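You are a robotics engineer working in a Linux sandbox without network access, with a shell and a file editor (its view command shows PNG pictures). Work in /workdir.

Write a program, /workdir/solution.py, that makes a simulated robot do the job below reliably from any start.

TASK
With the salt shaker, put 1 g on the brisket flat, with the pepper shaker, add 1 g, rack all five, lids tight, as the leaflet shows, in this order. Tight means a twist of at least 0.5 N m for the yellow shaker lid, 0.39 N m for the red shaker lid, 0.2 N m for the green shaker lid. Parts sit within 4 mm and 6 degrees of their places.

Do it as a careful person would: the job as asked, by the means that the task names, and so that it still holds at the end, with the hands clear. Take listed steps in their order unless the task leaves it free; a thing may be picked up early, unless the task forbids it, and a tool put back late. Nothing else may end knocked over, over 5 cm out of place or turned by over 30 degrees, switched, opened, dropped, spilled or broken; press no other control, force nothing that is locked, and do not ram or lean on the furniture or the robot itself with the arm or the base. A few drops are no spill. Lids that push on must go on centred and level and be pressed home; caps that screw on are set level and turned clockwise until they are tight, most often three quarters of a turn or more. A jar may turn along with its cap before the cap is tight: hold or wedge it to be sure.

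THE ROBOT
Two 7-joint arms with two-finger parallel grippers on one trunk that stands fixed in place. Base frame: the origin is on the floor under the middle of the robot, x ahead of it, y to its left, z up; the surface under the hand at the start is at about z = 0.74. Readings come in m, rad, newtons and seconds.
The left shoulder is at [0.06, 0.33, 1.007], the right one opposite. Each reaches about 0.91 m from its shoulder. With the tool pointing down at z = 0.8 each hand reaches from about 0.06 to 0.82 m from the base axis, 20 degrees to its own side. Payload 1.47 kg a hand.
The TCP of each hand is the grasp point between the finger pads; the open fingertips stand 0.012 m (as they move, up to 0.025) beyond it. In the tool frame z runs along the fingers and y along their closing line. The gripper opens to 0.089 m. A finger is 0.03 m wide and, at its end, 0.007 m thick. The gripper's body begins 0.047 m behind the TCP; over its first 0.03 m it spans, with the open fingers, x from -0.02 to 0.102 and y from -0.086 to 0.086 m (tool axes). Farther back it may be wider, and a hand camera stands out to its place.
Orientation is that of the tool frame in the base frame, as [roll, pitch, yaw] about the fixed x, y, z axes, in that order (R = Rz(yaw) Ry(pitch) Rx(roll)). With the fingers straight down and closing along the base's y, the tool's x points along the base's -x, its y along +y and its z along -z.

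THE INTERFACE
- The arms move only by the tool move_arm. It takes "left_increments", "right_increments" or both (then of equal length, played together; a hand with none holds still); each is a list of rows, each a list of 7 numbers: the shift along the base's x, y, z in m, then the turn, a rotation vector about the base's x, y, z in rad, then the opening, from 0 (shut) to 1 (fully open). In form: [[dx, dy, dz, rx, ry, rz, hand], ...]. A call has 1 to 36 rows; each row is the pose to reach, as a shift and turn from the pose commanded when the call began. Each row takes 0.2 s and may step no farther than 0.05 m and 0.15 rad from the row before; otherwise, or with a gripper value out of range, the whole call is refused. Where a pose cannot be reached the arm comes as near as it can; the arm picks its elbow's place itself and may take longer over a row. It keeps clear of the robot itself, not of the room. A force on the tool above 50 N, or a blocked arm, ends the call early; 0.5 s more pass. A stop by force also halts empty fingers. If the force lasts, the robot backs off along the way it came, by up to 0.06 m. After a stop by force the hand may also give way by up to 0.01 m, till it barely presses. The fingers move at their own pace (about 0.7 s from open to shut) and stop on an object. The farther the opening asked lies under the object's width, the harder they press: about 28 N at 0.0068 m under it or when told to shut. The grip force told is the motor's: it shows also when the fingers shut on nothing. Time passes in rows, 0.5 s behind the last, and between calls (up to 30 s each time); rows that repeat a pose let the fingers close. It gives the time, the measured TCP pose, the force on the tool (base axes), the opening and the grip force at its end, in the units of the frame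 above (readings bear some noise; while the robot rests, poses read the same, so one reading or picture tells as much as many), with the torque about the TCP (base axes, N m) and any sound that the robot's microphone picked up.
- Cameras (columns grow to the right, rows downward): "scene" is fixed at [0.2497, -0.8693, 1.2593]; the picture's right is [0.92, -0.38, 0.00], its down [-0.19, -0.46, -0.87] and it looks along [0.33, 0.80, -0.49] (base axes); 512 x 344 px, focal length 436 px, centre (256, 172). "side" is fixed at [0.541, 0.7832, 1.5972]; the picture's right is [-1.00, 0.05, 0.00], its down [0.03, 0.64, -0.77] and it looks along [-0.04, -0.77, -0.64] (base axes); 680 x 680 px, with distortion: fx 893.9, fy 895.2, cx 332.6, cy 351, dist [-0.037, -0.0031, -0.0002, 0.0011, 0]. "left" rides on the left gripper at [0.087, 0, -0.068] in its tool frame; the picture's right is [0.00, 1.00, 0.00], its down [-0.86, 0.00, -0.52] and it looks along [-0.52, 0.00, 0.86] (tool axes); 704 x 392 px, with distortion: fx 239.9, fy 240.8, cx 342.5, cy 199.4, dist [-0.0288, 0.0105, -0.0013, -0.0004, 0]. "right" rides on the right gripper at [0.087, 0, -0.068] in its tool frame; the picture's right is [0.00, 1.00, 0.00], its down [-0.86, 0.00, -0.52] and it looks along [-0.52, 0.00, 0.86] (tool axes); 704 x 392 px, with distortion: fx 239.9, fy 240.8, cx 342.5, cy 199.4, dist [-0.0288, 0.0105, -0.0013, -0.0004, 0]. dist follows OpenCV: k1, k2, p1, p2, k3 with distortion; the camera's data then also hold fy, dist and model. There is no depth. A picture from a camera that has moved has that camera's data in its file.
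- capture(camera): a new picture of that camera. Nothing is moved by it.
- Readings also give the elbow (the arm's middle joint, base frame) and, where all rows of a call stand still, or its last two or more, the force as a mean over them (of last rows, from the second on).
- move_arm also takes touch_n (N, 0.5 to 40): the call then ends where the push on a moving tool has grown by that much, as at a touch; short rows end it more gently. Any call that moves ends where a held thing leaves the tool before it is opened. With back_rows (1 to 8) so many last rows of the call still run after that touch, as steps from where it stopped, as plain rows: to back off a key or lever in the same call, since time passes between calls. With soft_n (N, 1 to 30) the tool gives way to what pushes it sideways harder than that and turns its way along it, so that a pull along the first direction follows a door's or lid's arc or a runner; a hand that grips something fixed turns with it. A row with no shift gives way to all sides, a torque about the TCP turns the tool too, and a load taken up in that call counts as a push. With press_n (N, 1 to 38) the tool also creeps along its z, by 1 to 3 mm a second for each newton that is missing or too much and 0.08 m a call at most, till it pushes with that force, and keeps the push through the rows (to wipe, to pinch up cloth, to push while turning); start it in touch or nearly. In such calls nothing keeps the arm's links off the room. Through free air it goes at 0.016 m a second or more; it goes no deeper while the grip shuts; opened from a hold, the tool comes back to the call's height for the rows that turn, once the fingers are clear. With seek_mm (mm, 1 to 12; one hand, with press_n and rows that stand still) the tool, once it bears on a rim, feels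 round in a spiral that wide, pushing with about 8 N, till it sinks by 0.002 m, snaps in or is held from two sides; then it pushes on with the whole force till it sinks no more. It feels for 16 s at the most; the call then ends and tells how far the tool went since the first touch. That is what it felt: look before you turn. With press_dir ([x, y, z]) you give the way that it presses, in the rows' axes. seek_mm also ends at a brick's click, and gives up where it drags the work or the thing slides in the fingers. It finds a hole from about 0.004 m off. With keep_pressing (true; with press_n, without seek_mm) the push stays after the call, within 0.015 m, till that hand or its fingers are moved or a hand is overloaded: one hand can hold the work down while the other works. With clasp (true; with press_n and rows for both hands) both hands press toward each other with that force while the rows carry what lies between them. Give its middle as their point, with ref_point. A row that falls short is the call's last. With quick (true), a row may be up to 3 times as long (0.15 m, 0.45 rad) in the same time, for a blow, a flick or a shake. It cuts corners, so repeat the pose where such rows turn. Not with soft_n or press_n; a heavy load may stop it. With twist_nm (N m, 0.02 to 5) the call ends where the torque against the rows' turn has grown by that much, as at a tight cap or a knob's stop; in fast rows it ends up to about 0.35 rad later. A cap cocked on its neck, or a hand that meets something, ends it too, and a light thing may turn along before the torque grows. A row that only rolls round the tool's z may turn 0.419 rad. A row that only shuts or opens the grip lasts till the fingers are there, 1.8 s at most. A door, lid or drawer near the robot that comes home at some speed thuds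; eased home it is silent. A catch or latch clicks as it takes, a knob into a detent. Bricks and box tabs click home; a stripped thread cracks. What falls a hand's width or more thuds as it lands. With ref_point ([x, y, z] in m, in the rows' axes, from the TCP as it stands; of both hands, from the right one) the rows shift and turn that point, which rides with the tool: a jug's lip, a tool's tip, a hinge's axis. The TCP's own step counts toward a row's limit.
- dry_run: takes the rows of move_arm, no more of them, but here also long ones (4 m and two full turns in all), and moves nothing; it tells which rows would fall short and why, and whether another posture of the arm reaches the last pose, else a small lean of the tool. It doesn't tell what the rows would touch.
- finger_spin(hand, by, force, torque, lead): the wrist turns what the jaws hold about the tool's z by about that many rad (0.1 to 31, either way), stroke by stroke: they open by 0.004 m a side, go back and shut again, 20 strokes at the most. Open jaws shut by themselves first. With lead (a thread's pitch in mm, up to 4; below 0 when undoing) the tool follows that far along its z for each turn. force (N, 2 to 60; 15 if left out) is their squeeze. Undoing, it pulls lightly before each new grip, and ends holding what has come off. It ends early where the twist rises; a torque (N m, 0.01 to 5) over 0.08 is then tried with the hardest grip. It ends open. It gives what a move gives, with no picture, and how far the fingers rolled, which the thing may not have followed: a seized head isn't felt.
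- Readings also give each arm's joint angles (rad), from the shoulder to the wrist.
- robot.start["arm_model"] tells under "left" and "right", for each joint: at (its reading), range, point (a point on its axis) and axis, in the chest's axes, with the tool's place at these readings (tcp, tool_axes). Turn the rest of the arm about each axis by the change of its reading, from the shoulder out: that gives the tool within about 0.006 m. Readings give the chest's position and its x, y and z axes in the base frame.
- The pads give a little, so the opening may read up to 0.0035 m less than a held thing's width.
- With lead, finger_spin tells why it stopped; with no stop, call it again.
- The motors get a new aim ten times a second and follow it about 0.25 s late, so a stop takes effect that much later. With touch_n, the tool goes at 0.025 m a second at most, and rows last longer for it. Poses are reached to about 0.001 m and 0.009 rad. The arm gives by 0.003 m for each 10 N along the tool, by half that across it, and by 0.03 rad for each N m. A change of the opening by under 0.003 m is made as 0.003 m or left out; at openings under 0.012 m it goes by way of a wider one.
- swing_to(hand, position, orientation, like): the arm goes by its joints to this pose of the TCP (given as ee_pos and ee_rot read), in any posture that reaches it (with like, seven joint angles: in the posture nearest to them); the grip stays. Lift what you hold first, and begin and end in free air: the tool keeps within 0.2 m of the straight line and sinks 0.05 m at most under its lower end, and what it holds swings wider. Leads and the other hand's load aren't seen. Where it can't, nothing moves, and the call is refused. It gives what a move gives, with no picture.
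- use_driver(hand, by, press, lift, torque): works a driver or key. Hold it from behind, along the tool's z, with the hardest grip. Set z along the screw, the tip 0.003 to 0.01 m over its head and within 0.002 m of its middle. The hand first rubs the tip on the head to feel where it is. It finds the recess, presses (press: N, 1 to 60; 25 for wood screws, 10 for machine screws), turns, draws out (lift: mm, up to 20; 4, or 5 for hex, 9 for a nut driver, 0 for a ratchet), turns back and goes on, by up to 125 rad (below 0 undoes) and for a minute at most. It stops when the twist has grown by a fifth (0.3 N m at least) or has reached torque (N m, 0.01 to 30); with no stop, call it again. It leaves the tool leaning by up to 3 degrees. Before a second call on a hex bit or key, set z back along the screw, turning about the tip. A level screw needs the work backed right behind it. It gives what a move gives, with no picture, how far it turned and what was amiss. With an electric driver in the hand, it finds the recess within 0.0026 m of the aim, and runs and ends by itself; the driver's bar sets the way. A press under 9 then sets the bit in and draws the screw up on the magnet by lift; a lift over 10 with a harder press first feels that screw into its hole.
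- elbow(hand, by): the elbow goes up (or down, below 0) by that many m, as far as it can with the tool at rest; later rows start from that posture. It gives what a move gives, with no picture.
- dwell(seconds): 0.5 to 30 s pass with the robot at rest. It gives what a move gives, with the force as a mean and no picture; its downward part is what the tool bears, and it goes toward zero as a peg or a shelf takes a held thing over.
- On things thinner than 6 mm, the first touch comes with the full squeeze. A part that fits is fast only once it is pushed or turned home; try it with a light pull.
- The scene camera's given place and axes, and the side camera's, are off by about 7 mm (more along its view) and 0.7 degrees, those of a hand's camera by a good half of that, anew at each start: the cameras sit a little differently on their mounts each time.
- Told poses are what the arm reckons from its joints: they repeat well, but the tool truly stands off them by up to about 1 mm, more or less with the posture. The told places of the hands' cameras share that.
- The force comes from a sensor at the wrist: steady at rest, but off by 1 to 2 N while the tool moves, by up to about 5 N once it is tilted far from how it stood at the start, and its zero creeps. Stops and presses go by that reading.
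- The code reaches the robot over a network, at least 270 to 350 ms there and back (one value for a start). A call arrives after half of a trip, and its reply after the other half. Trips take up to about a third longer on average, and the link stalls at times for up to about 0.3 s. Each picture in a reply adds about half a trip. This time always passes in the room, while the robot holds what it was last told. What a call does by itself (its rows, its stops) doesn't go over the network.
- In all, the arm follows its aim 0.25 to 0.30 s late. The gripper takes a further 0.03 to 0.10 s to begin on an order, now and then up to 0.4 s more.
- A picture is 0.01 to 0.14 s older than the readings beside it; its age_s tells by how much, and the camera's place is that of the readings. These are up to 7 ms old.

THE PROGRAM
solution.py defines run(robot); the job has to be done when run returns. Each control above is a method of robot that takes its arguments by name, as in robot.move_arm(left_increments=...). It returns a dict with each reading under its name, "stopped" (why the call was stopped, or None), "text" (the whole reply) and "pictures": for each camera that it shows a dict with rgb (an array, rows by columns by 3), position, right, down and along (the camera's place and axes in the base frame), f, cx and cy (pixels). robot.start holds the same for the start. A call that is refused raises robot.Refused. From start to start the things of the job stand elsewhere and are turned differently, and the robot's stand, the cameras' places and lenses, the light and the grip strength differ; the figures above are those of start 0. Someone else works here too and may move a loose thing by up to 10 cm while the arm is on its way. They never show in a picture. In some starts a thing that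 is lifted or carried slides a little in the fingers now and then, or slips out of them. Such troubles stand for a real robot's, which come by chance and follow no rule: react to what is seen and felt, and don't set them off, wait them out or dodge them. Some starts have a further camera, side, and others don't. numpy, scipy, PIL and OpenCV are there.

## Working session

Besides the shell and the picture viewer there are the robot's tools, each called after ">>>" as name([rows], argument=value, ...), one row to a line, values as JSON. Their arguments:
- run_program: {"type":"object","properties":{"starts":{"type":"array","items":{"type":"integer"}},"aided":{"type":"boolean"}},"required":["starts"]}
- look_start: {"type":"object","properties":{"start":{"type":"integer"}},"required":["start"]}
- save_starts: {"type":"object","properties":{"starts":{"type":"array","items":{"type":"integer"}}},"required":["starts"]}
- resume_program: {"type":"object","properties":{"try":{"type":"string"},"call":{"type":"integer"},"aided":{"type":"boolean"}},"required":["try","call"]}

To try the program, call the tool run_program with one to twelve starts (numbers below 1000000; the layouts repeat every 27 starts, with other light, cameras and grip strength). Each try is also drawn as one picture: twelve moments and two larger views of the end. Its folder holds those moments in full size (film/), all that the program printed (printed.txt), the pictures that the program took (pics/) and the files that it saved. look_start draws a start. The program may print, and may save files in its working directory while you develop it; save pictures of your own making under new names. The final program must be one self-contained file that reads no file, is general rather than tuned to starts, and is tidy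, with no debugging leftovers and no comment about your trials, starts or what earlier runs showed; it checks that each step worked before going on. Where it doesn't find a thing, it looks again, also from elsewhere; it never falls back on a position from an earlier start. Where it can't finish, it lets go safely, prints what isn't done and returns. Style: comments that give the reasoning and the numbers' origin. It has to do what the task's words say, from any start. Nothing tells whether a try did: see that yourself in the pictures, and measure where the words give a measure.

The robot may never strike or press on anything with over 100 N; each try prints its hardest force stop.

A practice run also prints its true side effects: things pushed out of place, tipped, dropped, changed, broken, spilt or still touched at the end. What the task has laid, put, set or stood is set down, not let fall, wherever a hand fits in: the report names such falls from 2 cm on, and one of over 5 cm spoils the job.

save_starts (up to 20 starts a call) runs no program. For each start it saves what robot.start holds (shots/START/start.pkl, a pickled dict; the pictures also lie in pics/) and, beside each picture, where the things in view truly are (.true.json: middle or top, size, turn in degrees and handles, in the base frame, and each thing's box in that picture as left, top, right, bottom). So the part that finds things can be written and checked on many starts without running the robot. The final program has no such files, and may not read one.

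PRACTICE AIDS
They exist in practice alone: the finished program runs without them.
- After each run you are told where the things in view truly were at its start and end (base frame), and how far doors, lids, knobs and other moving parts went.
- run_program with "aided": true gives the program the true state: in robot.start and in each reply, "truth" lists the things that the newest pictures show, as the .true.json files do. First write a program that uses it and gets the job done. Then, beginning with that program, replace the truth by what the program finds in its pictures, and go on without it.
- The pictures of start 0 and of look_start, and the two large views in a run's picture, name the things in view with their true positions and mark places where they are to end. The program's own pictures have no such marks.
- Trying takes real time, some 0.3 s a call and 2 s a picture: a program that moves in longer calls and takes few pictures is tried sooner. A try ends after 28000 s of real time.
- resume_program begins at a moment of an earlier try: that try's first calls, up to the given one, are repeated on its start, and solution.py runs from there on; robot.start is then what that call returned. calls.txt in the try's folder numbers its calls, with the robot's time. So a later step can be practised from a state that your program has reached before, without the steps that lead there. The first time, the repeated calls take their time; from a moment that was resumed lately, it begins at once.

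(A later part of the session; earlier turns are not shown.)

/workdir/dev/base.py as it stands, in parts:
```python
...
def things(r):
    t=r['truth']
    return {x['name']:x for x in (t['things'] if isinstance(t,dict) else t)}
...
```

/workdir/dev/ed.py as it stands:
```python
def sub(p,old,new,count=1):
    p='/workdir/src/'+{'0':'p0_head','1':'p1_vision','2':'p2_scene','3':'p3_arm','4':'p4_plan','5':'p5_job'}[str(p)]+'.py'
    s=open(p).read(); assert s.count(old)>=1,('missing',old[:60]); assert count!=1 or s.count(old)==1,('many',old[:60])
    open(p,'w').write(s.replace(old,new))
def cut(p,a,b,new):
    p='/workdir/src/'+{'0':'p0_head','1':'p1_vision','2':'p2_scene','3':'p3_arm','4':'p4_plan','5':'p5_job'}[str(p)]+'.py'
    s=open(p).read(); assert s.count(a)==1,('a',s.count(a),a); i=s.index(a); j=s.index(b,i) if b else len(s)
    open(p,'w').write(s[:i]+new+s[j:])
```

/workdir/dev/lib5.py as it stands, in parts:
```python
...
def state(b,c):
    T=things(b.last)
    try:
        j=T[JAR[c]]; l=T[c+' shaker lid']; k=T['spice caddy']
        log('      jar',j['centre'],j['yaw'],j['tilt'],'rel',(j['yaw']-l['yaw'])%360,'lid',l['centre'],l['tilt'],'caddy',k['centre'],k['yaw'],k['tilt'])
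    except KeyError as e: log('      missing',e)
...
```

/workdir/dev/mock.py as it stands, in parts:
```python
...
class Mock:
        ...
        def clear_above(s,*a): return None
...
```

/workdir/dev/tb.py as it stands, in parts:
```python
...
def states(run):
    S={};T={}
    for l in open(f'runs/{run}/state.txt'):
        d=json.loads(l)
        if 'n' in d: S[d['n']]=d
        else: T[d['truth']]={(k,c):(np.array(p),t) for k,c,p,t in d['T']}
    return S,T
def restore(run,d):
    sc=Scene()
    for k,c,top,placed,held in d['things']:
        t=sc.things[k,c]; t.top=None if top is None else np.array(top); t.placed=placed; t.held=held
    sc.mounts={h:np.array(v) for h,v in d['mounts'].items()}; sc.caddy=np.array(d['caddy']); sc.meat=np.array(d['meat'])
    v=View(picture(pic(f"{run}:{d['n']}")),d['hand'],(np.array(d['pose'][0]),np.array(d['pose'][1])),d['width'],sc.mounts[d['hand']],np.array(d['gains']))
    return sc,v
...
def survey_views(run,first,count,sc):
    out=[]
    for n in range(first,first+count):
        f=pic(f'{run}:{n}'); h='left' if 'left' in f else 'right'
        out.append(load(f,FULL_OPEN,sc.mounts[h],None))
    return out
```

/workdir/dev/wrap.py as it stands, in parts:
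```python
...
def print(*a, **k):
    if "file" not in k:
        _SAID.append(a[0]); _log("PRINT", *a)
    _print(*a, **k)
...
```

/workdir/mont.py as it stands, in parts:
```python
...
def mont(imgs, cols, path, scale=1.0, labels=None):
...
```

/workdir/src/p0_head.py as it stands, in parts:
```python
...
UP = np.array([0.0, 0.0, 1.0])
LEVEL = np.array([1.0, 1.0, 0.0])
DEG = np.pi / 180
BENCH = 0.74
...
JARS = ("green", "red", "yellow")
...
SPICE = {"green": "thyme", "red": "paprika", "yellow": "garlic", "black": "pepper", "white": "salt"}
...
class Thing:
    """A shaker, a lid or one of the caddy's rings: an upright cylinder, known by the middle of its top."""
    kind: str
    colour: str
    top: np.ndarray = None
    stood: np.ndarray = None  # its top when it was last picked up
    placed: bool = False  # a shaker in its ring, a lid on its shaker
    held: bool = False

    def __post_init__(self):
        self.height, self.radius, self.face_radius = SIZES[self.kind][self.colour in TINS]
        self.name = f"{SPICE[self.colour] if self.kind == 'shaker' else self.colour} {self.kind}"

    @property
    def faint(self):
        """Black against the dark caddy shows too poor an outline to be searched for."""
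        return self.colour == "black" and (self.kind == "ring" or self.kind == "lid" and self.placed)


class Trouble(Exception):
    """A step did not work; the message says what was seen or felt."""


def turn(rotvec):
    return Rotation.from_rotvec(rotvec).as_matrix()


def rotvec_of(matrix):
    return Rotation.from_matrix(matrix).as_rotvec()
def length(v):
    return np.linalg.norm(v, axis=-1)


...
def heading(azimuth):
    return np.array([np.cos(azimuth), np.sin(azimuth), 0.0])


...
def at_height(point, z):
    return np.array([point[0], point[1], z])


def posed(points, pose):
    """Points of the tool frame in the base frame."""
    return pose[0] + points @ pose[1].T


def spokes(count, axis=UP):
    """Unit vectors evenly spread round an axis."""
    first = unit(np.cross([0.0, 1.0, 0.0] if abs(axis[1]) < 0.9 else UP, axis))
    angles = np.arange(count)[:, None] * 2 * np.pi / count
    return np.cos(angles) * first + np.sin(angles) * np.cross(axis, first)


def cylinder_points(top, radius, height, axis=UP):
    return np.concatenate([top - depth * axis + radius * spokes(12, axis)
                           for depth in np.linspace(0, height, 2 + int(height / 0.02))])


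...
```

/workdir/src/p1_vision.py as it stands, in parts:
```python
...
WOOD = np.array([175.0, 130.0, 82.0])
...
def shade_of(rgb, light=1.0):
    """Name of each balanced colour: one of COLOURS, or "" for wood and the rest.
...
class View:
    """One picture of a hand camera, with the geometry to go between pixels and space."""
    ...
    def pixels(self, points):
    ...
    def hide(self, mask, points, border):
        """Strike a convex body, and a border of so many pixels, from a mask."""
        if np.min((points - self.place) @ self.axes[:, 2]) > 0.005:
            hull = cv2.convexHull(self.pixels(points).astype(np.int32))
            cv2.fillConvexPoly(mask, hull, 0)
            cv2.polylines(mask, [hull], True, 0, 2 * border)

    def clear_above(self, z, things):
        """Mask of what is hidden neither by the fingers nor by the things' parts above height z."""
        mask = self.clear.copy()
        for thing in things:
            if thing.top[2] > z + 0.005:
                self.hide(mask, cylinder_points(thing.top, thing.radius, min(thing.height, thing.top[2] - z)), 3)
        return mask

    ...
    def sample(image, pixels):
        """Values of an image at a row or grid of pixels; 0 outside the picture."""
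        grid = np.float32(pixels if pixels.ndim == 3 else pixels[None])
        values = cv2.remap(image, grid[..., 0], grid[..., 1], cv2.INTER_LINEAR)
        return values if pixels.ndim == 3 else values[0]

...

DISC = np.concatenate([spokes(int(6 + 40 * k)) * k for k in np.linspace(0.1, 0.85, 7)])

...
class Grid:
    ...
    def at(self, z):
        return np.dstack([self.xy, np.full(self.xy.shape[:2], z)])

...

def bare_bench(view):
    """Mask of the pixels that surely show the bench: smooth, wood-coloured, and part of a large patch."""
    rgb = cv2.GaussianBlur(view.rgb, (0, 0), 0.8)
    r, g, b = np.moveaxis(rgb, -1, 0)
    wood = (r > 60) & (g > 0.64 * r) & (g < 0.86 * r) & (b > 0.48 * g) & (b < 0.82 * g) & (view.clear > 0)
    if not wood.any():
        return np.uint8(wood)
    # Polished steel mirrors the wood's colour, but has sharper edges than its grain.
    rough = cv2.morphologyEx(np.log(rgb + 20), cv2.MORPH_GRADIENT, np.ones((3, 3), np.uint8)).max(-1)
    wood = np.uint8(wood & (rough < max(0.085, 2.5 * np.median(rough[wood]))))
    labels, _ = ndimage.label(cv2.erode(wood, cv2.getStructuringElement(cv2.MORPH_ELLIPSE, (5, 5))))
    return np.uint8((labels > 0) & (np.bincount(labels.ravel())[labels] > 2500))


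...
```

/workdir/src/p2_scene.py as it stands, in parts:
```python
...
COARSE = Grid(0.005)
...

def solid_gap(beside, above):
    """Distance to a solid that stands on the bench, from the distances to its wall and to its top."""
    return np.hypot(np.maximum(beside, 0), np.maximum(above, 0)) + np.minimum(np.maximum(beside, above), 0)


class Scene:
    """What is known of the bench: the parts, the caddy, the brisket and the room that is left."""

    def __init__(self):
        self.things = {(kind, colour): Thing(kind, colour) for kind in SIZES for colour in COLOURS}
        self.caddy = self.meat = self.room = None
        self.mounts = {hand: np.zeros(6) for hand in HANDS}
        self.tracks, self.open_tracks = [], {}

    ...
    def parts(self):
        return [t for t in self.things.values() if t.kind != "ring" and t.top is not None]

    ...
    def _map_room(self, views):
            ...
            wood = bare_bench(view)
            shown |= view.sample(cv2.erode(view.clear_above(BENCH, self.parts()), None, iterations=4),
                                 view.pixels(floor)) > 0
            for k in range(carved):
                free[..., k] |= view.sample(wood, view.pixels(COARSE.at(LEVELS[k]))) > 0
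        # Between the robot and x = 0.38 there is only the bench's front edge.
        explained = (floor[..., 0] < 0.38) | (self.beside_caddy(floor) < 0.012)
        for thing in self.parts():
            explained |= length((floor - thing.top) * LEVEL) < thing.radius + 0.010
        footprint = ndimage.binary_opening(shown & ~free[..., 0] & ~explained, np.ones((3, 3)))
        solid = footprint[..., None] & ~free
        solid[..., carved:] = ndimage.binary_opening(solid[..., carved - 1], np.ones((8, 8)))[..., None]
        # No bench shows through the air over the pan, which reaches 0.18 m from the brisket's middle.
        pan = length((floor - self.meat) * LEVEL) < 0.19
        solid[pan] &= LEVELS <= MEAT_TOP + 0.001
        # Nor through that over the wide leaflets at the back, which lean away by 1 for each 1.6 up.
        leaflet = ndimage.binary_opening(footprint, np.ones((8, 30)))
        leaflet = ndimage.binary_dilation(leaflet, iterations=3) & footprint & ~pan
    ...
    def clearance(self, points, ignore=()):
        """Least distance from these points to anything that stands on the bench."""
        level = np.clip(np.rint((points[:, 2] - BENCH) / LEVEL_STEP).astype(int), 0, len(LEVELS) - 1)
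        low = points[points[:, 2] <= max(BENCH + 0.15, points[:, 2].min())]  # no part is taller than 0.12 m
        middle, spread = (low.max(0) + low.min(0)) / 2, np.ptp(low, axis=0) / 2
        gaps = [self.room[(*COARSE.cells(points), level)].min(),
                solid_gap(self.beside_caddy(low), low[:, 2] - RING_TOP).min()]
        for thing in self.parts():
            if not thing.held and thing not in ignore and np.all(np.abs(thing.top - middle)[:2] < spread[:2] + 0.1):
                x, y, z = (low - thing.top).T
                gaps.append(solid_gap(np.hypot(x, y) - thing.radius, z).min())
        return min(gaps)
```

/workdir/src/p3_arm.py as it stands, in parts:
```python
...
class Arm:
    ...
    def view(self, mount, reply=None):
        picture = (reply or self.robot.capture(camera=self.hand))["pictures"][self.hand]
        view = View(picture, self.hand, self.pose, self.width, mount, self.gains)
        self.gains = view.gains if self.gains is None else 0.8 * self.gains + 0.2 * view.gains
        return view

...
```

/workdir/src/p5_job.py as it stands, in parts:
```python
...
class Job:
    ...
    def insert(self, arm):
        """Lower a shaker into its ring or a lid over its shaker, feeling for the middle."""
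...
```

>>> run_program(starts=[54,56,57,58,60,61,64,66], aided=true)

```text
start 54: the program ran to its end; ended at 211 s after 116 calls; force stops 0; side effects: none; picture: runs/024_start54/film.png
truly, at the start (base frame, m): salt shaker middle [0.45, -0.261, 0.787], turned 135.0 degrees; brisket flat middle [0.555, -0.491, 0.761]; pepper shaker middle [0.537, -0.258, 0.787], turned 74.0 degrees; spice caddy middle [0.682, -0.221, 0.757], turned -99.0 degrees; garlic shaker middle [0.472, -0.127, 0.79], turned -164.0 degrees; paprika shaker middle [0.669, -0.034, 0.79], turned 176.0 degrees; thyme shaker middle [0.631, 0.137, 0.79], turned 157.0 degrees; white shaker lid middle [0.462, -0.021, 0.748], turned -75.0 degrees; black shaker lid middle [0.554, 0.075, 0.748], turned -86.0 degrees; yellow shaker lid middle [0.772, 0.112, 0.748], turned -88.0 degrees; red shaker lid middle [0.698, 0.059, 0.748], turned -106.0 degrees; green shaker lid middle [0.743, -0.019, 0.748], turned -89.0 degrees; zucchini slice middle [0.598, 0.63, 0.76], turned 7.0 degrees; skewer pan middle [0.613, 0.48, 0.752], turned -90.0 degrees; small sheet pan middle [0.563, -0.491, 0.749], turned -99.0 degrees; white prep board middle [0.635, 0.705, 0.744], turned -90.0 degrees
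truly, at the end (base frame, m): salt shaker middle [0.45, -0.261, 0.787], turned 135.0 degrees; brisket flat middle [0.555, -0.491, 0.761]; pepper shaker middle [0.575, -0.228, 0.787], turned 74.0 degrees; spice caddy middle [0.682, -0.221, 0.757], turned -99.0 degrees; garlic shaker middle [0.491, -0.14, 0.79], turned -175.0 degrees; paprika shaker middle [0.669, -0.034, 0.79], turned 176.0 degrees; thyme shaker middle [0.631, 0.137, 0.79], turned 157.0 degrees; white shaker lid middle [0.462, -0.021, 0.748], turned -76.0 degrees; black shaker lid middle [0.554, 0.075, 0.748], turned -86.0 degrees; yellow shaker lid middle [0.772, 0.112, 0.748], turned -88.0 degrees; red shaker lid middle [0.698, 0.059, 0.748], turned -106.0 degrees; green shaker lid middle [0.743, -0.019, 0.748], turned -89.0 degrees; leaflet middle [0.896, -0.25, 0.873], turned -90.0 degrees; skewer pan middle [0.613, 0.48, 0.752], turned -90.0 degrees; small sheet pan middle [0.563, -0.491, 0.749], turned -99.0 degrees; steel skewer middle [0.715, 0.206, 0.818], turned -90.0 degrees

start 56: the program ran to its end; ended at 200 s after 113 calls; force stops 0; side effects: none; picture: runs/024_start56/film.png
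truly, at the start (base frame, m): salt shaker middle [0.496, -0.147, 0.787], turned 70.0 degrees; brisket flat middle [0.543, -0.41, 0.761]; pepper shaker middle [0.438, -0.011, 0.787], turned -125.0 degrees; spice caddy middle [0.699, -0.162, 0.757], turned -87.0 degrees; garlic shaker middle [0.541, -0.063, 0.79], turned -93.0 degrees; paprika shaker middle [0.859, 0.158, 0.79], turned 127.0 degrees; thyme shaker middle [0.407, 0.09, 0.79], turned 131.0 degrees; white shaker lid middle [0.548, 0.017, 0.748], turned -80.0 degrees; black shaker lid middle [0.576, 0.119, 0.748], turned -92.0 degrees; yellow shaker lid middle [0.768, 0.097, 0.748], turned -93.0 degrees; red shaker lid middle [0.698, 0.106, 0.748], turned -93.0 degrees; green shaker lid middle [0.681, 0.011, 0.748], turned -90.0 degrees; skewer crown middle [0.615, 0.33, 0.757], turned -90.0 degrees; steel skewer middle [0.715, 0.256, 0.818], turned -90.0 degrees; steel skewer middle [0.715, 0.318, 0.818], turned -90.0 degrees; steel skewer middle [0.715, 0.38, 0.818], turned -90.0 degrees
truly, at the end (base frame, m): salt shaker middle [0.507, -0.156, 0.787], turned 67.0 degrees; brisket flat middle [0.543, -0.41, 0.761]; pepper shaker middle [0.438, -0.011, 0.787], turned -125.0 degrees; spice caddy middle [0.699, -0.162, 0.757], turned -87.0 degrees; garlic shaker middle [0.541, -0.063, 0.79], turned -93.0 degrees; paprika shaker middle [0.859, 0.158, 0.79], turned 127.0 degrees; thyme shaker middle [0.434, 0.116, 0.79], turned 121.0 degrees; white shaker lid middle [0.548, 0.017, 0.748], turned -80.0 degrees; black shaker lid middle [0.576, 0.119, 0.748], turned -93.0 degrees; yellow shaker lid middle [0.768, 0.097, 0.748], turned -93.0 degrees; red shaker lid middle [0.698, 0.106, 0.748], turned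 -93.0 degrees; green shaker lid middle [0.681, 0.011, 0.748], turned -90.0 degrees; leaflet middle [0.896, -0.2, 0.873], turned -90.0 degrees; small sheet pan middle [0.55, -0.409, 0.749], turned -89.0 degrees; zucchini slice middle [0.598, 0.68, 0.76], turned 7.0 degrees; skewer pan middle [0.613, 0.53, 0.752], turned -90.0 degrees

start 57: the program ran to its end; ended at 197 s after 114 calls; force stops 0; side effects: none; picture: runs/024_start57/film.png
truly, at the start (base frame, m): salt shaker middle [0.449, 0.012, 0.787], turned 1.0 degrees; brisket flat middle [0.62, -0.307, 0.761]; pepper shaker middle [0.428, -0.185, 0.787], turned -95.0 degrees; spice caddy middle [0.655, -0.045, 0.757], turned -74.0 degrees; garlic shaker middle [0.607, 0.332, 0.79], turned 116.0 degrees; paprika shaker middle [0.38, 0.081, 0.79], turned -81.0 degrees; thyme shaker middle [0.815, 0.251, 0.79], turned 119.0 degrees; white shaker lid middle [0.476, 0.207, 0.748], turned -67.0 degrees; black shaker lid middle [0.561, 0.135, 0.748], turned -96.0 degrees; yellow shaker lid middle [0.732, 0.211, 0.748], turned -104.0 degrees; red shaker lid middle [0.637, 0.167, 0.748], turned -99.0 degrees; green shaker lid middle [0.762, 0.134, 0.748], turned -93.0 degrees; small sheet pan middle [0.628, -0.306, 0.749], turned -91.0 degrees; skewer crown middle [0.615, 0.43, 0.757], turned -90.0 degrees; steel skewer middle [0.715, 0.356, 0.818], turned -90.0 degrees
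truly, at the end (base frame, m): salt shaker middle [0.421, 0.055, 0.787], turned 6.0 degrees; brisket flat middle [0.62, -0.307, 0.761]; pepper shaker middle [0.428, -0.185, 0.787], turned -95.0 degrees; spice caddy middle [0.655, -0.045, 0.757], turned -74.0 degrees; garlic shaker middle [0.607, 0.332, 0.79], turned 116.0 degrees; paprika shaker middle [0.347, 0.061, 0.79], turned -91.0 degrees; thyme shaker middle [0.815, 0.251, 0.79], turned 119.0 degrees; white shaker lid middle [0.448, 0.232, 0.748], turned -69.0 degrees; black shaker lid middle [0.561, 0.135, 0.748], turned -96.0 degrees; yellow shaker lid middle [0.732, 0.211, 0.748], turned -104.0 degrees; red shaker lid middle [0.637, 0.167, 0.748], turned -99.0 degrees; green shaker lid middle [0.762, 0.134, 0.748], turned -93.0 degrees; small sheet pan middle [0.628, -0.306, 0.749], turned -91.0 degrees; leaflet middle [0.896, -0.1, 0.873], turned -90.0 degrees; skewer crown middle [0.615, 0.43, 0.757], turned -90.0 degrees

start 58: the program ran to its end; ended at 194 s after 111 calls; force stops 0; side effects: none; picture: runs/024_start58/film.png
truly, at the start (base frame, m): salt shaker middle [0.53, -0.112, 0.787], turned 166.0 degrees; brisket flat middle [0.606, -0.377, 0.761]; pepper shaker middle [0.417, -0.281, 0.787], turned 172.0 degrees; spice caddy middle [0.693, -0.08, 0.757], turned -95.0 degrees; garlic shaker middle [0.444, 0.12, 0.79], turned -32.0 degrees; paprika shaker middle [0.83, 0.187, 0.79], turned 24.0 degrees; thyme shaker middle [0.518, 0.243, 0.79], turned -160.0 degrees; white shaker lid middle [0.536, 0.006, 0.748], turned -104.0 degrees; black shaker lid middle [0.539, 0.089, 0.748], turned -93.0 degrees; yellow shaker lid middle [0.743, 0.151, 0.748], turned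 -100.0 degrees; red shaker lid middle [0.667, 0.148, 0.748], turned -79.0 degrees; green shaker lid middle [0.759, 0.079, 0.748], turned -89.0 degrees; small sheet pan middle [0.613, -0.375, 0.749], turned -91.0 degrees; skewer pan middle [0.613, 0.58, 0.752], turned -90.0 degrees; zucchini slice middle [0.598, 0.73, 0.76], turned 7.0 degrees; charcoal basket middle [0.432, -0.655, 0.77], turned 0.0 degrees
truly, at the end (base frame, m): salt shaker middle [0.503, -0.106, 0.787], turned 133.0 degrees; brisket flat middle [0.606, -0.377, 0.761]; pepper shaker middle [0.417, -0.281, 0.787], turned 172.0 degrees; spice caddy middle [0.693, -0.08, 0.757], turned -95.0 degrees; garlic shaker middle [0.444, 0.094, 0.79], turned -5.0 degrees; paprika shaker middle [0.83, 0.187, 0.79], turned 24.0 degrees; thyme shaker middle [0.518, 0.243, 0.79], turned -160.0 degrees; white shaker lid middle [0.537, 0.006, 0.748], turned -100.0 degrees; black shaker lid middle [0.539, 0.089, 0.748], turned -93.0 degrees; yellow shaker lid middle [0.743, 0.151, 0.748], turned -100.0 degrees; red shaker lid middle [0.667, 0.148, 0.748], turned -79.0 degrees; green shaker lid middle [0.759, 0.079, 0.748], turned -89.0 degrees; small sheet pan middle [0.613, -0.375, 0.749], turned -91.0 degrees; leaflet middle [0.896, -0.15, 0.873], turned -90.0 degrees; skewer pan middle [0.613, 0.58, 0.752], turned -90.0 degrees; zucchini slice middle [0.598, 0.73, 0.76], turned 7.0 degrees

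start 60: the program ran to its end; ended at 200 s after 111 calls; force stops 0; side effects: none; picture: runs/024_start60/film.png
truly, at the start (base frame, m): salt shaker middle [0.443, 0.097, 0.787], turned 11.0 degrees; brisket flat middle [0.61, -0.404, 0.761]; pepper shaker middle [0.413, -0.215, 0.787], turned -124.0 degrees; spice caddy middle [0.689, -0.152, 0.757], turned -94.0 degrees; garlic shaker middle [0.499, -0.045, 0.79], turned 8.0 degrees; paprika shaker middle [0.63, 0.237, 0.79], turned -16.0 degrees; thyme shaker middle [0.519, -0.19, 0.79], turned 160.0 degrees; white shaker lid middle [0.492, 0.034, 0.748], turned -76.0 degrees; black shaker lid middle [0.579, 0.089, 0.748], turned -106.0 degrees; yellow shaker lid middle [0.755, 0.106, 0.748], turned -91.0 degrees; red shaker lid middle [0.673, 0.154, 0.748], turned -72.0 degrees; green shaker lid middle [0.686, 0.028, 0.748], turned -74.0 degrees; skewer crown middle [0.615, 0.33, 0.757], turned -90.0 degrees; small sheet pan middle [0.617, -0.402, 0.749], turned -84.0 degrees; steel skewer middle [0.715, 0.256, 0.818], turned -90.0 degrees; steel skewer middle [0.715, 0.318, 0.818], turned -90.0 degrees
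truly, at the end (base frame, m): salt shaker middle [0.443, 0.097, 0.787], turned 11.0 degrees; brisket flat middle [0.61, -0.404, 0.761]; pepper shaker middle [0.589, 0.327, 0.787], turned -76.0 degrees; spice caddy middle [0.689, -0.152, 0.757], turned -94.0 degrees; garlic shaker middle [0.515, -0.117, 0.762], turned -7.0 degrees; paprika shaker middle [0.63, 0.237, 0.79], turned -16.0 degrees; thyme shaker middle [0.519, -0.191, 0.79], turned 160.0 degrees; white shaker lid middle [0.462, 0.047, 0.767], turned -75.0 degrees; black shaker lid middle [0.579, 0.089, 0.748], turned -106.0 degrees; yellow shaker lid middle [0.755, 0.106, 0.748], turned -91.0 degrees; red shaker lid middle [0.673, 0.154, 0.748], turned -72.0 degrees; green shaker lid middle [0.686, 0.028, 0.748], turned -74.0 degrees; leaflet middle [0.896, -0.2, 0.873], turned -90.0 degrees; small sheet pan middle [0.617, -0.402, 0.749], turned -84.0 degrees; zucchini slice middle [0.598, 0.68, 0.76], turned 7.0 degrees; skewer pan middle [0.613, 0.53, 0.752], turned -90.0 degrees
T the left arm stopped: out of reach

start 61: the program ran to its end; ended at 124 s after 62 calls; force stops 0; side effects: none; picture: runs/024_start61/film.png
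truly, at the start (base frame, m): salt shaker middle [0.455, -0.312, 0.787], turned 156.0 degrees; brisket flat middle [0.631, -0.501, 0.761]; pepper shaker middle [0.375, -0.176, 0.787], turned -2.0 degrees; spice caddy middle [0.677, -0.228, 0.757], turned -91.0 degrees; garlic shaker middle [0.747, 0.137, 0.79], turned -106.0 degrees; paprika shaker middle [0.47, -0.085, 0.79], turned 107.0 degrees; thyme shaker middle [0.548, -0.098, 0.79], turned -53.0 degrees; white shaker lid middle [0.486, 0.007, 0.748], turned -79.0 degrees; black shaker lid middle [0.567, 0.012, 0.748], turned -105.0 degrees; yellow shaker lid middle [0.773, 0.061, 0.748], turned -75.0 degrees; red shaker lid middle [0.701, 0.028, 0.748], turned -97.0 degrees; green shaker lid middle [0.77, -0.022, 0.748], turned -90.0 degrees; skewer crown middle [0.616, 0.28, 0.757], turned -90.0 degrees; steel skewer middle [0.715, 0.206, 0.818], turned -90.0 degrees; steel skewer middle [0.715, 0.268, 0.818], turned -90.0 degrees; small sheet pan middle [0.639, -0.5, 0.749], turned -88.0 degrees
truly, at the end (base frame, m): salt shaker middle [0.455, -0.312, 0.787], turned 156.0 degrees; brisket flat middle [0.631, -0.501, 0.761]; pepper shaker middle [0.378, -0.178, 0.787], turned 2.0 degrees; spice caddy middle [0.677, -0.228, 0.757], turned -91.0 degrees; garlic shaker middle [0.747, 0.137, 0.79], turned -106.0 degrees; paprika shaker middle [0.47, -0.085, 0.79], turned 107.0 degrees; thyme shaker middle [0.55, -0.097, 0.79], turned -50.0 degrees; white shaker lid middle [0.481, 0.005, 0.748], turned -84.0 degrees; black shaker lid middle [0.567, 0.012, 0.748], turned -105.0 degrees; yellow shaker lid middle [0.773, 0.061, 0.748], turned -75.0 degrees; red shaker lid middle [0.701, 0.028, 0.748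], turned -97.0 degrees; green shaker lid middle [0.77, -0.022, 0.748], turned -90.0 degrees; zucchini slice middle [0.599, 0.63, 0.76], turned 7.0 degrees; skewer pan middle [0.613, 0.48, 0.752], turned -90.0 degrees; white prep board middle [0.635, 0.705, 0.744], turned -90.0 degrees; small sheet pan middle [0.639, -0.5, 0.749], turned -88.0 degrees
T the thyme shaker slipped out of the fingers
T the pepper shaker slipped out of the fingers
ABORTED

start 64: the program ran to its end; ended at 208 s after 113 calls; force stops 0; side effects: none; picture: runs/024_start64/film.png
truly, at the start (base frame, m): salt shaker middle [0.403, -0.052, 0.787], turned 45.0 degrees; brisket flat middle [0.553, -0.413, 0.761]; pepper shaker middle [0.549, -0.208, 0.787], turned 2.0 degrees; spice caddy middle [0.687, -0.153, 0.757], turned -96.0 degrees; garlic shaker middle [0.416, -0.161, 0.79], turned 92.0 degrees; paprika shaker middle [0.693, 0.182, 0.79], turned -92.0 degrees; thyme shaker middle [0.483, 0.147, 0.79], turned -136.0 degrees; white shaker lid middle [0.496, -0.018, 0.748], turned -108.0 degrees; black shaker lid middle [0.574, 0.122, 0.748], turned -75.0 degrees; yellow shaker lid middle [0.69, 0.026, 0.748], turned -102.0 degrees; red shaker lid middle [0.694, 0.115, 0.748], turned -75.0 degrees; green shaker lid middle [0.773, 0.05, 0.748], turned -88.0 degrees; skewer crown middle [0.615, 0.33, 0.757], turned -90.0 degrees; steel skewer middle [0.715, 0.256, 0.818], turned -90.0 degrees; small sheet pan middle [0.56, -0.41, 0.749], turned -80.0 degrees; steel skewer middle [0.715, 0.318, 0.818], turned -90.0 degrees
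truly, at the end (base frame, m): salt shaker middle [0.403, -0.052, 0.787], turned 45.0 degrees; brisket flat middle [0.553, -0.413, 0.761]; pepper shaker middle [0.504, -0.217, 0.787], turned -3.0 degrees; spice caddy middle [0.687, -0.153, 0.757], turned -96.0 degrees; garlic shaker middle [0.416, -0.161, 0.79], turned 92.0 degrees; paprika shaker middle [0.693, 0.182, 0.79], turned -92.0 degrees; thyme shaker middle [0.581, 0.194, 0.762], turned -42.0 degrees; white shaker lid middle [0.496, -0.018, 0.748], turned -109.0 degrees; black shaker lid middle [0.574, 0.122, 0.748], turned -75.0 degrees; yellow shaker lid middle [0.69, 0.026, 0.748], turned -102.0 degrees; red shaker lid middle [0.694, 0.115, 0.748], turned -75.0 degrees; green shaker lid middle [0.773, 0.05, 0.748], turned -88.0 degrees; leaflet middle [0.896, -0.2, 0.873], turned -90.0 degrees; small sheet pan middle [0.56, -0.41, 0.749], turned -80.0 degrees; zucchini slice middle [0.598, 0.68, 0.76], turned 7.0 degrees; skewer pan middle [0.613, 0.53, 0.752], turned -90.0 degrees

start 66: the program ran to its end; ended at 204 s after 111 calls; force stops 0; side effects: none; picture: runs/024_start66/film.png
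truly, at the start (base frame, m): salt shaker middle [0.499, -0.201, 0.787], turned -72.0 degrees; brisket flat middle [0.627, -0.362, 0.761]; pepper shaker middle [0.413, 0.007, 0.787], turned -80.0 degrees; spice caddy middle [0.682, -0.057, 0.757], turned -95.0 degrees; garlic shaker middle [0.376, -0.217, 0.79], turned 135.0 degrees; paprika shaker middle [0.815, 0.271, 0.79], turned 70.0 degrees; thyme shaker middle [0.591, 0.329, 0.79], turned -7.0 degrees; white shaker lid middle [0.548, 0.086, 0.748], turned -101.0 degrees; black shaker lid middle [0.562, 0.186, 0.748], turned -92.0 degrees; yellow shaker lid middle [0.65, 0.132, 0.748], turned -86.0 degrees; red shaker lid middle [0.716, 0.216, 0.748], turned -97.0 degrees; green shaker lid middle [0.827, 0.161, 0.748], turned -97.0 degrees; skewer crown middle [0.615, 0.43, 0.757], turned -90.0 degrees; steel skewer middle [0.715, 0.356, 0.818], turned -90.0 degrees
truly, at the end (base frame, m): salt shaker middle [0.495, -0.213, 0.787], turned -63.0 degrees; brisket flat middle [0.627, -0.362, 0.761]; pepper shaker middle [0.413, 0.007, 0.787], turned -80.0 degrees; spice caddy middle [0.682, -0.057, 0.757], turned -95.0 degrees; garlic shaker middle [0.403, -0.173, 0.762], turned 133.0 degrees; paprika shaker middle [0.815, 0.271, 0.79], turned 70.0 degrees; thyme shaker middle [0.591, 0.329, 0.79], turned -7.0 degrees; white shaker lid middle [0.546, 0.086, 0.748], turned -102.0 degrees; black shaker lid middle [0.562, 0.186, 0.748], turned -92.0 degrees; yellow shaker lid middle [0.65, 0.132, 0.748], turned -86.0 degrees; red shaker lid middle [0.716, 0.216, 0.748], turned -97.0 degrees; green shaker lid middle [0.827, 0.161, 0.748], turned -97.0 degrees; small sheet pan middle [0.634, -0.36, 0.749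], turned -89.0 degrees; leaflet middle [0.896, -0.1, 0.873], turned -90.0 degrees; skewer crown middle [0.615, 0.43, 0.757], turned -90.0 degrees; skewer pan middle [0.613, 0.63, 0.752], turned -90.0 degrees
```

```bash
cd /workdir; awk '/take_in/{c++} c>=1' runs/024_start61/log.txt | sed 's/   */ /g' | cut -c1-170 | grep -v "look\|capture\|take_in\|^<\|reach_for"; grep -h '"raw"' runs/024_start6[046]/state.txt | python3 -c "
import sys,json
seen=set()
for l in sys.stdin:
    for t in json.loads(l)['T']:
        if t.get('tilt',0)>10 and str(t['centre']) not in seen: seen.add(str(t['centre'])); print({k:v for k,v in t.items() if k!='box'})
"
```

```text
> take white lid _ t60
 36 swin r n0 t77.5 p[484.7,7.1,964.9] F[0.0,-0.6,-0.4] M[0.1,0.01,0.01] w88.8 q[0.63,0.24,0.05,1.75,-0.01,1.15,0.01]
 37 move r n2 t78.7 p[486.3,7.3,964.8] F[-0.3,-0.1,-0.2] M[0.01,-0.06,0.01] w88.8 
 39 move r n6 t81.4 p[485.2,7.2,793.1] F[0.0,-0.3,-0.4] M[0.05,0.01,0.0] w66.0 
 41 move r n9 t84.6 p[485.5,7.5,764.6] F[0.0,-0.3,0.2] M[0.05,0.01,0.01] w66.0 {'touch_n': 4} 
 42 move r n1 t86.4 p[485.4,7.4,764.5] F[0.1,-0.5,-0.2] M[0.07,0.01,0.02] w54.1 
 43 move r n7 t88.8 p[486.2,7.7,965.5] F[0.3,-0.5,-0.6] M[0.07,0.04,-0.01] w53.6 
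 45 move r n1 t91.0 p[486.0,7.6,965.0] F[0.4,-0.6,-0.4] M[0.1,0.06,-0.01] w88.8 ['heard: thud'] 
 46 move r n2 t92.3 p[486.2,7.4,966.0] F[0.6,-0.5,-0.1] M[0.07,0.08,0.0] w88.8 
> take thyme shaker _ t92
 47 swin r n0 t95.3 p[548.0,-98.7,965.0] F[0.4,-1.4,-0.8] M[0.2,0.05,0.0] w88.8 q[0.5,0.24,-0.07,1.75,0.02,1.15,-0.01]
 48 move r n2 t96.6 p[548.2,-96.6,964.9] F[0.0,-0.3,-0.1] M[0.03,0.0,0.01] w88.8 
 50 move r n4 t98.9 p[547.7,-98.7,877.5] F[-0.4,-0.4,-0.6] M[0.05,-0.06,0.01] w58.0 
 52 move r n13 t103.0 p[547.5,-97.2,828.6] F[0.0,-0.3,-0.5] M[0.05,0.0,0.01] w58.0 {'touch_n': 4} 
 53 move r n1 t105.0 p[547.6,-97.1,829.0] F[0.0,0.0,-0.5] M[0.01,0.01,0.0] w42.3 
 54 move r n7 t107.1 p[548.2,-98.1,936.3] F[-0.1,0.3,-0.4] M[-0.06,-0.01,0.0] w0.0 stopped in row 6 (right hand): the held thing left the tool; the commanded pose is now 
! take: the thyme shaker slipped out of the fingers
PRINT T the thyme shaker slipped out of the fingers
> take pepper shaker _ t107
 55 swin r n0 t111.5 p[375.6,-176.4,965.0] F[-0.1,-0.6,0.0] M[0.1,-0.02,0.0] w0.0 q[0.43,-0.4,0.02,2.44,0.01,1.1,-0.01]
 56 move r n2 t114.1 p[374.6,-176.9,964.8] F[0.3,-0.4,-0.5] M[0.06,0.04,0.0] w88.8 
 58 move r n4 t116.3 p[375.1,-176.1,871.3] F[0.0,-0.3,-0.6] M[0.05,0.02,0.0] w63.9 
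 60 move r n13 t120.3 p[375.0,-176.9,822.9] F[-0.1,0.0,-0.1] M[-0.01,-0.01,0.0] w63.9 {'touch_n': 4} 
 61 move r n1 t122.3 p[375.3,-176.7,823.2] F[0.2,0.1,0.0] M[-0.01,0.04,0.0] w49.2 
 62 move r n7 t124.0 p[375.0,-176.7,905.2] F[0.2,-0.4,-0.6] M[0.04,0.06,-0.01] w0.0 stopped in row 5 (right hand): the held thing left the tool; the commanded pose is now
! take: the pepper shaker slipped out of the fingers
PRINT T the pepper shaker slipped out of the fingers
PRINT ABORTED
END t 124.0
{'name': 'pepper shaker', 'centre': [0.589, 0.327, 0.787], 'size': [0.052, 0.052, 0.095], 'yaw': -76.0, 'tilt': 54, 'foot_top_z': [0.734, 0.839]}
{'name': 'garlic shaker', 'centre': [0.515, -0.117, 0.762], 'size': [0.046, 0.046, 0.1], 'yaw': -7.0, 'tilt': 91, 'foot_top_z': [0.732, 0.792]}
{'name': 'white shaker lid', 'centre': [0.462, 0.047, 0.767], 'size': [0.054, 0.054, 0.017], 'yaw': -75.0, 'tilt': 90, 'foot_top_z': [0.737, 0.797]}
{'name': 'thyme shaker', 'centre': [0.581, 0.194, 0.762], 'size': [0.046, 0.046, 0.1], 'yaw': -42.0, 'tilt': 91, 'foot_top_z': [0.737, 0.788]}
{'name': 'garlic shaker', 'centre': [0.403, -0.173, 0.762], 'size': [0.046, 0.046, 0.1], 'yaw': 133.0, 'tilt': 91, 'foot_top_z': [0.735, 0.789]}
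```

```bash
cd /workdir && cat >> dev/tb.py <<'E'
def raw_views(run):
    S={};T={}
    for l in open(f'runs/{run}/state.txt'):
        d=json.loads(l)
        if 'n' in d: S[d['n']]=d
        elif 'raw' in d: T[d['raw']]=d['T']
    ns=sorted(T); sc=restore(run,S[ns[0]])[0]
    return sc,[restore(run,S[n])[1] for n in ns],{t['name']:t for n in ns for t in T[n]}
def crop(v,p,half=0.085,size=200):
    c=v.pixels(p); h=half*v.focal[0]/max((p-v.place)@v.axes[:,2],0.05); z=size/2/h
    return cv2.warpAffine(np.uint8(np.clip(v.rgb,0,255))[...,::-1],np.float32([[z,0,size/2-z*c[0]],[0,z,size/2-z*c[1]]]),(size,size),flags=cv2.INTER_CUBIC)
E
python3 - <<'E'
exec(open('/workdir/dev/tb.py').read())
ims=[]
for run,name in (('024_start60','garlic shaker'),('024_start64','thyme shaker'),('024_start66','garlic shaker'),('024_start60','white shaker lid'),('023_start35',None)):
    if name: sc,views,T=raw_views(run); p=np.array(T[name]['centre'])
    else:
        S,_=states(run); sc,v=restore(run,S[13]); views=survey_views(run,14,11,sc); p=np.array([0.46,-0.092,0.765])
    vs=[v for v in views if v.sample(v.clear,v.pixels(p[None]))[0]]
    print(run,len(vs))
    ims+=([crop(v,p) for v in vs]+[np.zeros((200,200,3),np.uint8)]*7)[:7]
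mont(ims,7,'v/a.png',scale=1.0)
E
```

```text
024_start60 9
024_start64 7
024_start66 7
024_start60 8
023_start35 8
```

View /workdir/v/a.png

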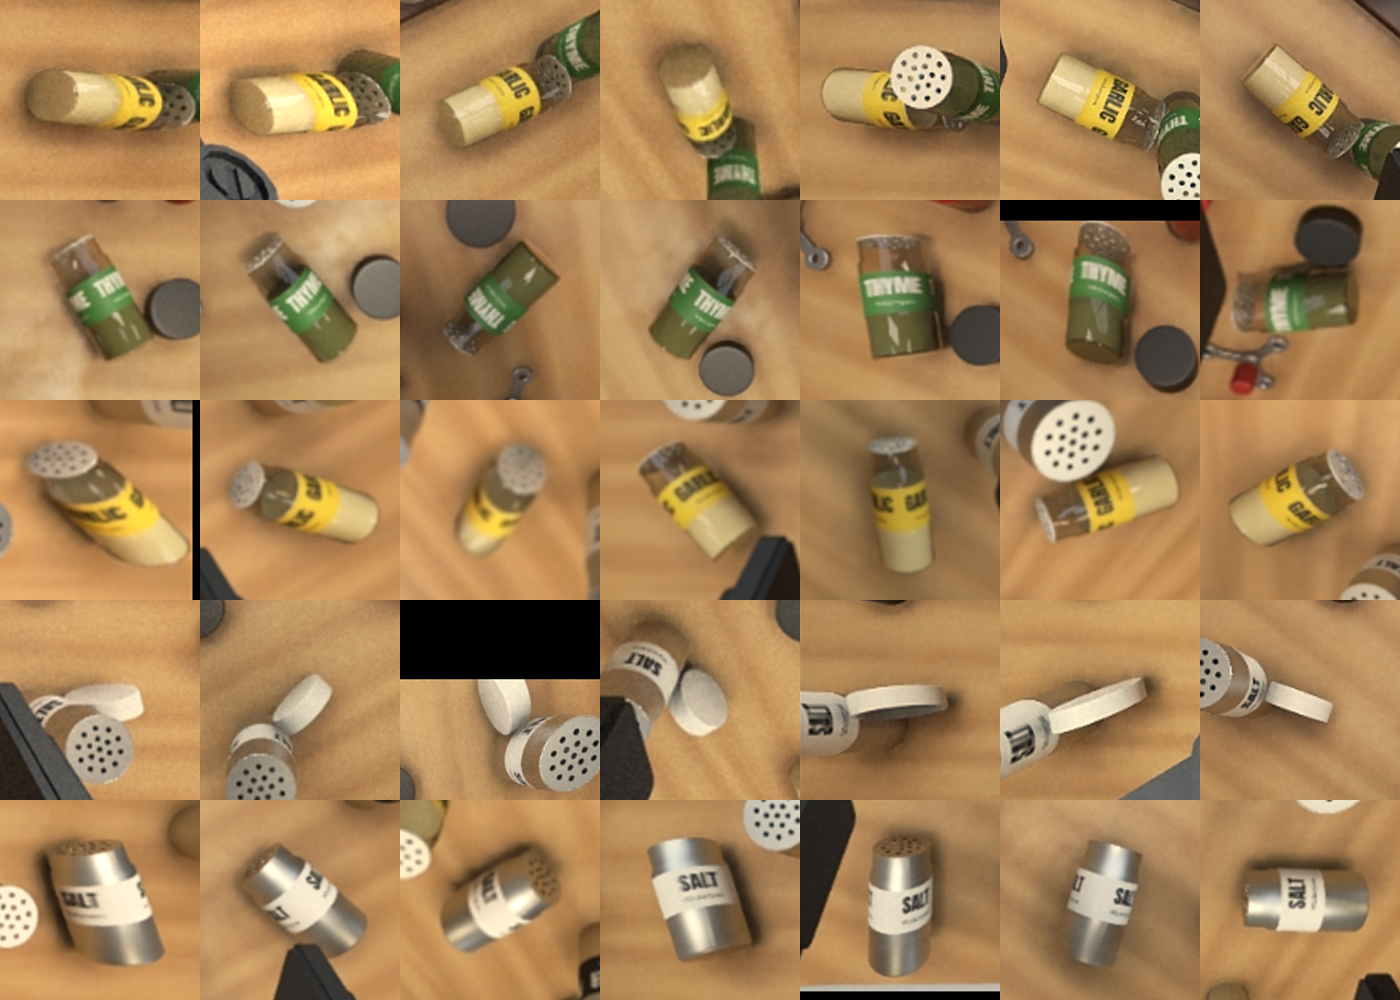

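```bash
cd /workdir && python3 - <<'E'
import sys; sys.path.insert(0,'/workdir/dev')
from ed import *
sub(0,'''    held: bool = False

    def __post_init__(self):
''','''    held: bool = False
    lying: float = None  # of a shaker that has fallen over: the azimuth that its sieve faces

    def __post_init__(self):
''')
sub(0,'an upright cylinder, known by','a cylinder, known by')
sub(0,'''self.kind == "lid" and self.placed)
''','''self.kind == "lid" and self.placed)

    @property
    def axis(self):
        return UP if self.lying is None else heading(self.lying)

    def gap(self, points):
        """How far these points are from it; below 0 inside."""
        above = (points - self.top) @ self.axis
        return solid_gap(length(points - self.top - above[..., None] * self.axis) - self.radius,
                         np.maximum(above, -self.height - above))
''')
cut(2,'def solid_gap','class Scene','')
sub(0,'def posed(','''def solid_gap(beside, beyond):
    """Distance to a prism, from the distances to its wall and to its end."""
    return np.hypot(np.maximum(beside, 0), np.maximum(beyond, 0)) + np.minimum(np.maximum(beside, beyond), 0)


def posed(''')
sub(2,'''[:2] < spread[:2] + 0.1):
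                x, y, z = (low - thing.top).T
                gaps.append(solid_gap(np.hypot(x, y) - thing.radius, z).min())
''','''[:2] < spread[:2] + 0.13):
                gaps.append(thing.gap(low).min())
''')
sub(2,'''            explained |= length((floor - thing.top) * LEVEL) < thing.radius + 0.010
''','''            explained |= thing.gap(COARSE.at(thing.top[2])) < 0.010
''')
sub(1,'''            if thing.top[2] > z + 0.005:
                self.hide(mask, cylinder_points(thing.top, thing.radius, min(thing.height, thing.top[2] - z)), 3)
''','''            points = cylinder_points(thing.top, thing.radius, thing.height, thing.axis)
            if points[:, 2].max() > z + 0.005:
                self.hide(mask, np.maximum(points, (-np.inf, -np.inf, z)), 3)
''')
sub(1,'def bare_bench','''def lying_pattern(shaker):
    """Points on and round a shaker that lies with its middle at the origin and its sieve towards +x.

    Gives them with the weights that each lends to the cues: its label's colour, any colour but the wood's.
    """
    half, radius, points, weights = shaker.height / 2, shaker.radius, [], []
    for x, y in product(np.linspace(-1, 1, 14) * (half - 0.004), np.array([-0.65, 0.0, 0.65]) * radius):
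        label = LABEL[0] < half - x < LABEL[1]
        clear_glass = shaker.colour in JARS and half - x < LABEL[0]
        points += [(x, y, np.sqrt(radius ** 2 - y * y)), (x, np.sign(y) * (radius + 0.009), 0.0) if y else
                   (np.sign(x) * (half + 0.014), 0.4 * x, 0.0)]
        weights += [(2.0 if label else -0.5, 0.0 if clear_glass else 1.0), (-0.25, -0.5)]
    return np.array(points), np.array(weights) / len(points)


def lying_cues(view, colour):
    """Per pixel: whether it has this label's colour, how unlike wood it is, and whether it is a small dark spot."""
    rgb = cv2.GaussianBlur(view.rgb, (0, 0), 1.0)
    hue = np.diff(np.log(rgb + 8), axis=-1) - np.diff(np.log(WOOD + 8))
    spots = cv2.morphologyEx(np.log(view.rgb.mean(-1) + 20), cv2.MORPH_BLACKHAT, np.ones((5, 5), np.uint8))
    return np.float32(np.dstack([shade_of(rgb, 0.8) == colour, np.clip(length(hue / (0.09, 0.18)) - 0.6, 0, 1), spots]))


def lying_fit(views, shaker, others):
    """Where a shaker lies on the bench: how well the pictures bear it out, its top, its sieve's azimuth."""
    masks = [np.float32(view.clear_above(BENCH, others)) for view in views]
    cues = [lying_cues(view, shaker.colour) * mask[..., None] for view, mask in zip(views, masks)]
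    pattern, weights = lying_pattern(shaker)

    def seen_at(points):
        """The cues at a grid of points, as a mean over the pictures that show them."""
        pixels = [view.pixels(points) for view in views]
        count = sum(View.sample(mask, p) for mask, p in zip(masks, pixels))
        return sum(View.sample(cue, p) for cue, p in zip(cues, pixels)) / (count + 0.5)[..., None]

    def best_of(middle, shifts, azimuths):
        tries = [(middle + (dx, dy, 0), azimuth) for dx, dy, azimuth in product(shifts, shifts, azimuths)]
        points = np.array([place + pattern @ turn(azimuth * UP).T for place, azimuth in tries])
        scores = np.sum(seen_at(points)[..., :2] * weights, (1, 2))
        return scores.max(), *tries[np.argmax(scores)]

    # The label shows from all sides, so patches of its colour tell where to try the whole shape.
    patches = cv2.GaussianBlur(seen_at(COARSE.at(BENCH + 1.7 * shaker.radius))[..., 0], (0, 0), 2.0)
    patches *= length((COARSE.at(BENCH) - shaker.top) * LEVEL) < 0.3
    peaks = np.argwhere((patches == cv2.dilate(patches, np.ones((7, 7), np.uint8))) & (patches > 0.2))
    fits = []
    for peak in sorted(peaks, key=lambda peak: -patches[tuple(peak)])[:6]:
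        middle = at_height(COARSE.xy[tuple(peak)], BENCH + shaker.radius)
        _, middle, azimuth = best_of(middle, np.arange(-2, 3) * 0.007, np.arange(24) * 15 * DEG)
        for flip in (0.0, np.pi):
            fits.append(best_of(middle, np.arange(-4, 5) * 0.003, azimuth + flip + np.arange(-3, 4) * 4 * DEG))
    return sorted(fits, key=lambda fit: -fit[0])


def bare_bench''')
sub(1,'DISC = np','LABEL = (0.028, 0.063)  # a label reaches from and to so far under its shaker\'s top\nDISC = np')
E
cat > dev/t_ly.py <<'E'
exec(open('/workdir/dev/tb.py').read())
def examples():
    for run,c in (('024_start60','yellow'),('024_start64','green'),('024_start66','yellow')):
        sc,views,T=raw_views(run); yield run,sc,views,c,np.array(T[SPICE[c]+' shaker']['centre'])
    run='023_start35'; S,_=states(run); sc,v=restore(run,S[13]); yield run,sc,survey_views(run,14,22,sc),'white',np.array([0.46,-0.092,0.765])
def show(views,t,mid,az,n=7):
    ims=[]
    for v in [v for v in views if v.sample(v.clear,v.pixels(mid[None]))[0]][:n]:
        keep=v.rgb.copy(); im=crop(v,mid); c=v.pixels(mid); z=100/(0.085*v.focal[0]/((mid-v.place)@v.axes[:,2])); d=heading(az)
        for depth,col in ((0,(0,0,255)),(LABEL[0],(0,255,0)),(LABEL[1],(0,255,0)),(t.height,(255,0,0))):
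            for p in mid+d*(t.height/2-depth)+t.radius*spokes(24,d):
                if depth in (0,t.height) or p[2]>=mid[2]: cv2.circle(im,tuple(np.rint((v.pixels(p)-c)*z+100).astype(int)),1,col,-1)
        ims.append(im)
    return (ims+[np.zeros((200,200,3),np.uint8)]*n)[:n]
if __name__=='__main__':
    ims=[]
    for run,sc,views,c,p in examples():
        t=sc.things['shaker',c]; t0=time.time()
        fits=lying_fit(views,t,[o for o in sc.parts() if o is not t])
        print(run,c,round(time.time()-t0,1),[(round(s,3),((m-p)*1e3).round()[:2].tolist(),round(a/DEG)) for s,m,a in fits[:4]])
        ims+=show(views,t,*fits[0][1:])
    mont(ims,7,'v/a.png',scale=1.0)
E
python3 dev/t_ly.py | sed 's/np.float64//g'
```

```text
024_start60 yellow 1.8 [((0.617), [3.0, 0.0], 262), ((0.512), [0.0, -6.0], 438), ((0.338), [216.0, 36.0], 71), ((0.273), [219.0, 39.0], 267)]
024_start64 green 1.0 [((0.492), [2.0, -4.0], 26), ((0.428), [8.0, -1.0], 206)]
024_start66 yellow 1.0 [((0.543), [0.0, 1.0], 45), ((0.512), [3.0, 4.0], 229)]
023_start35 white 6.0 [((0.588), [0.0, 2.0], 19), ((0.568), [0.0, 2.0], 199), ((0.423), [26.0, -223.0], 177), ((0.411), [26.0, -223.0], 357)]
```

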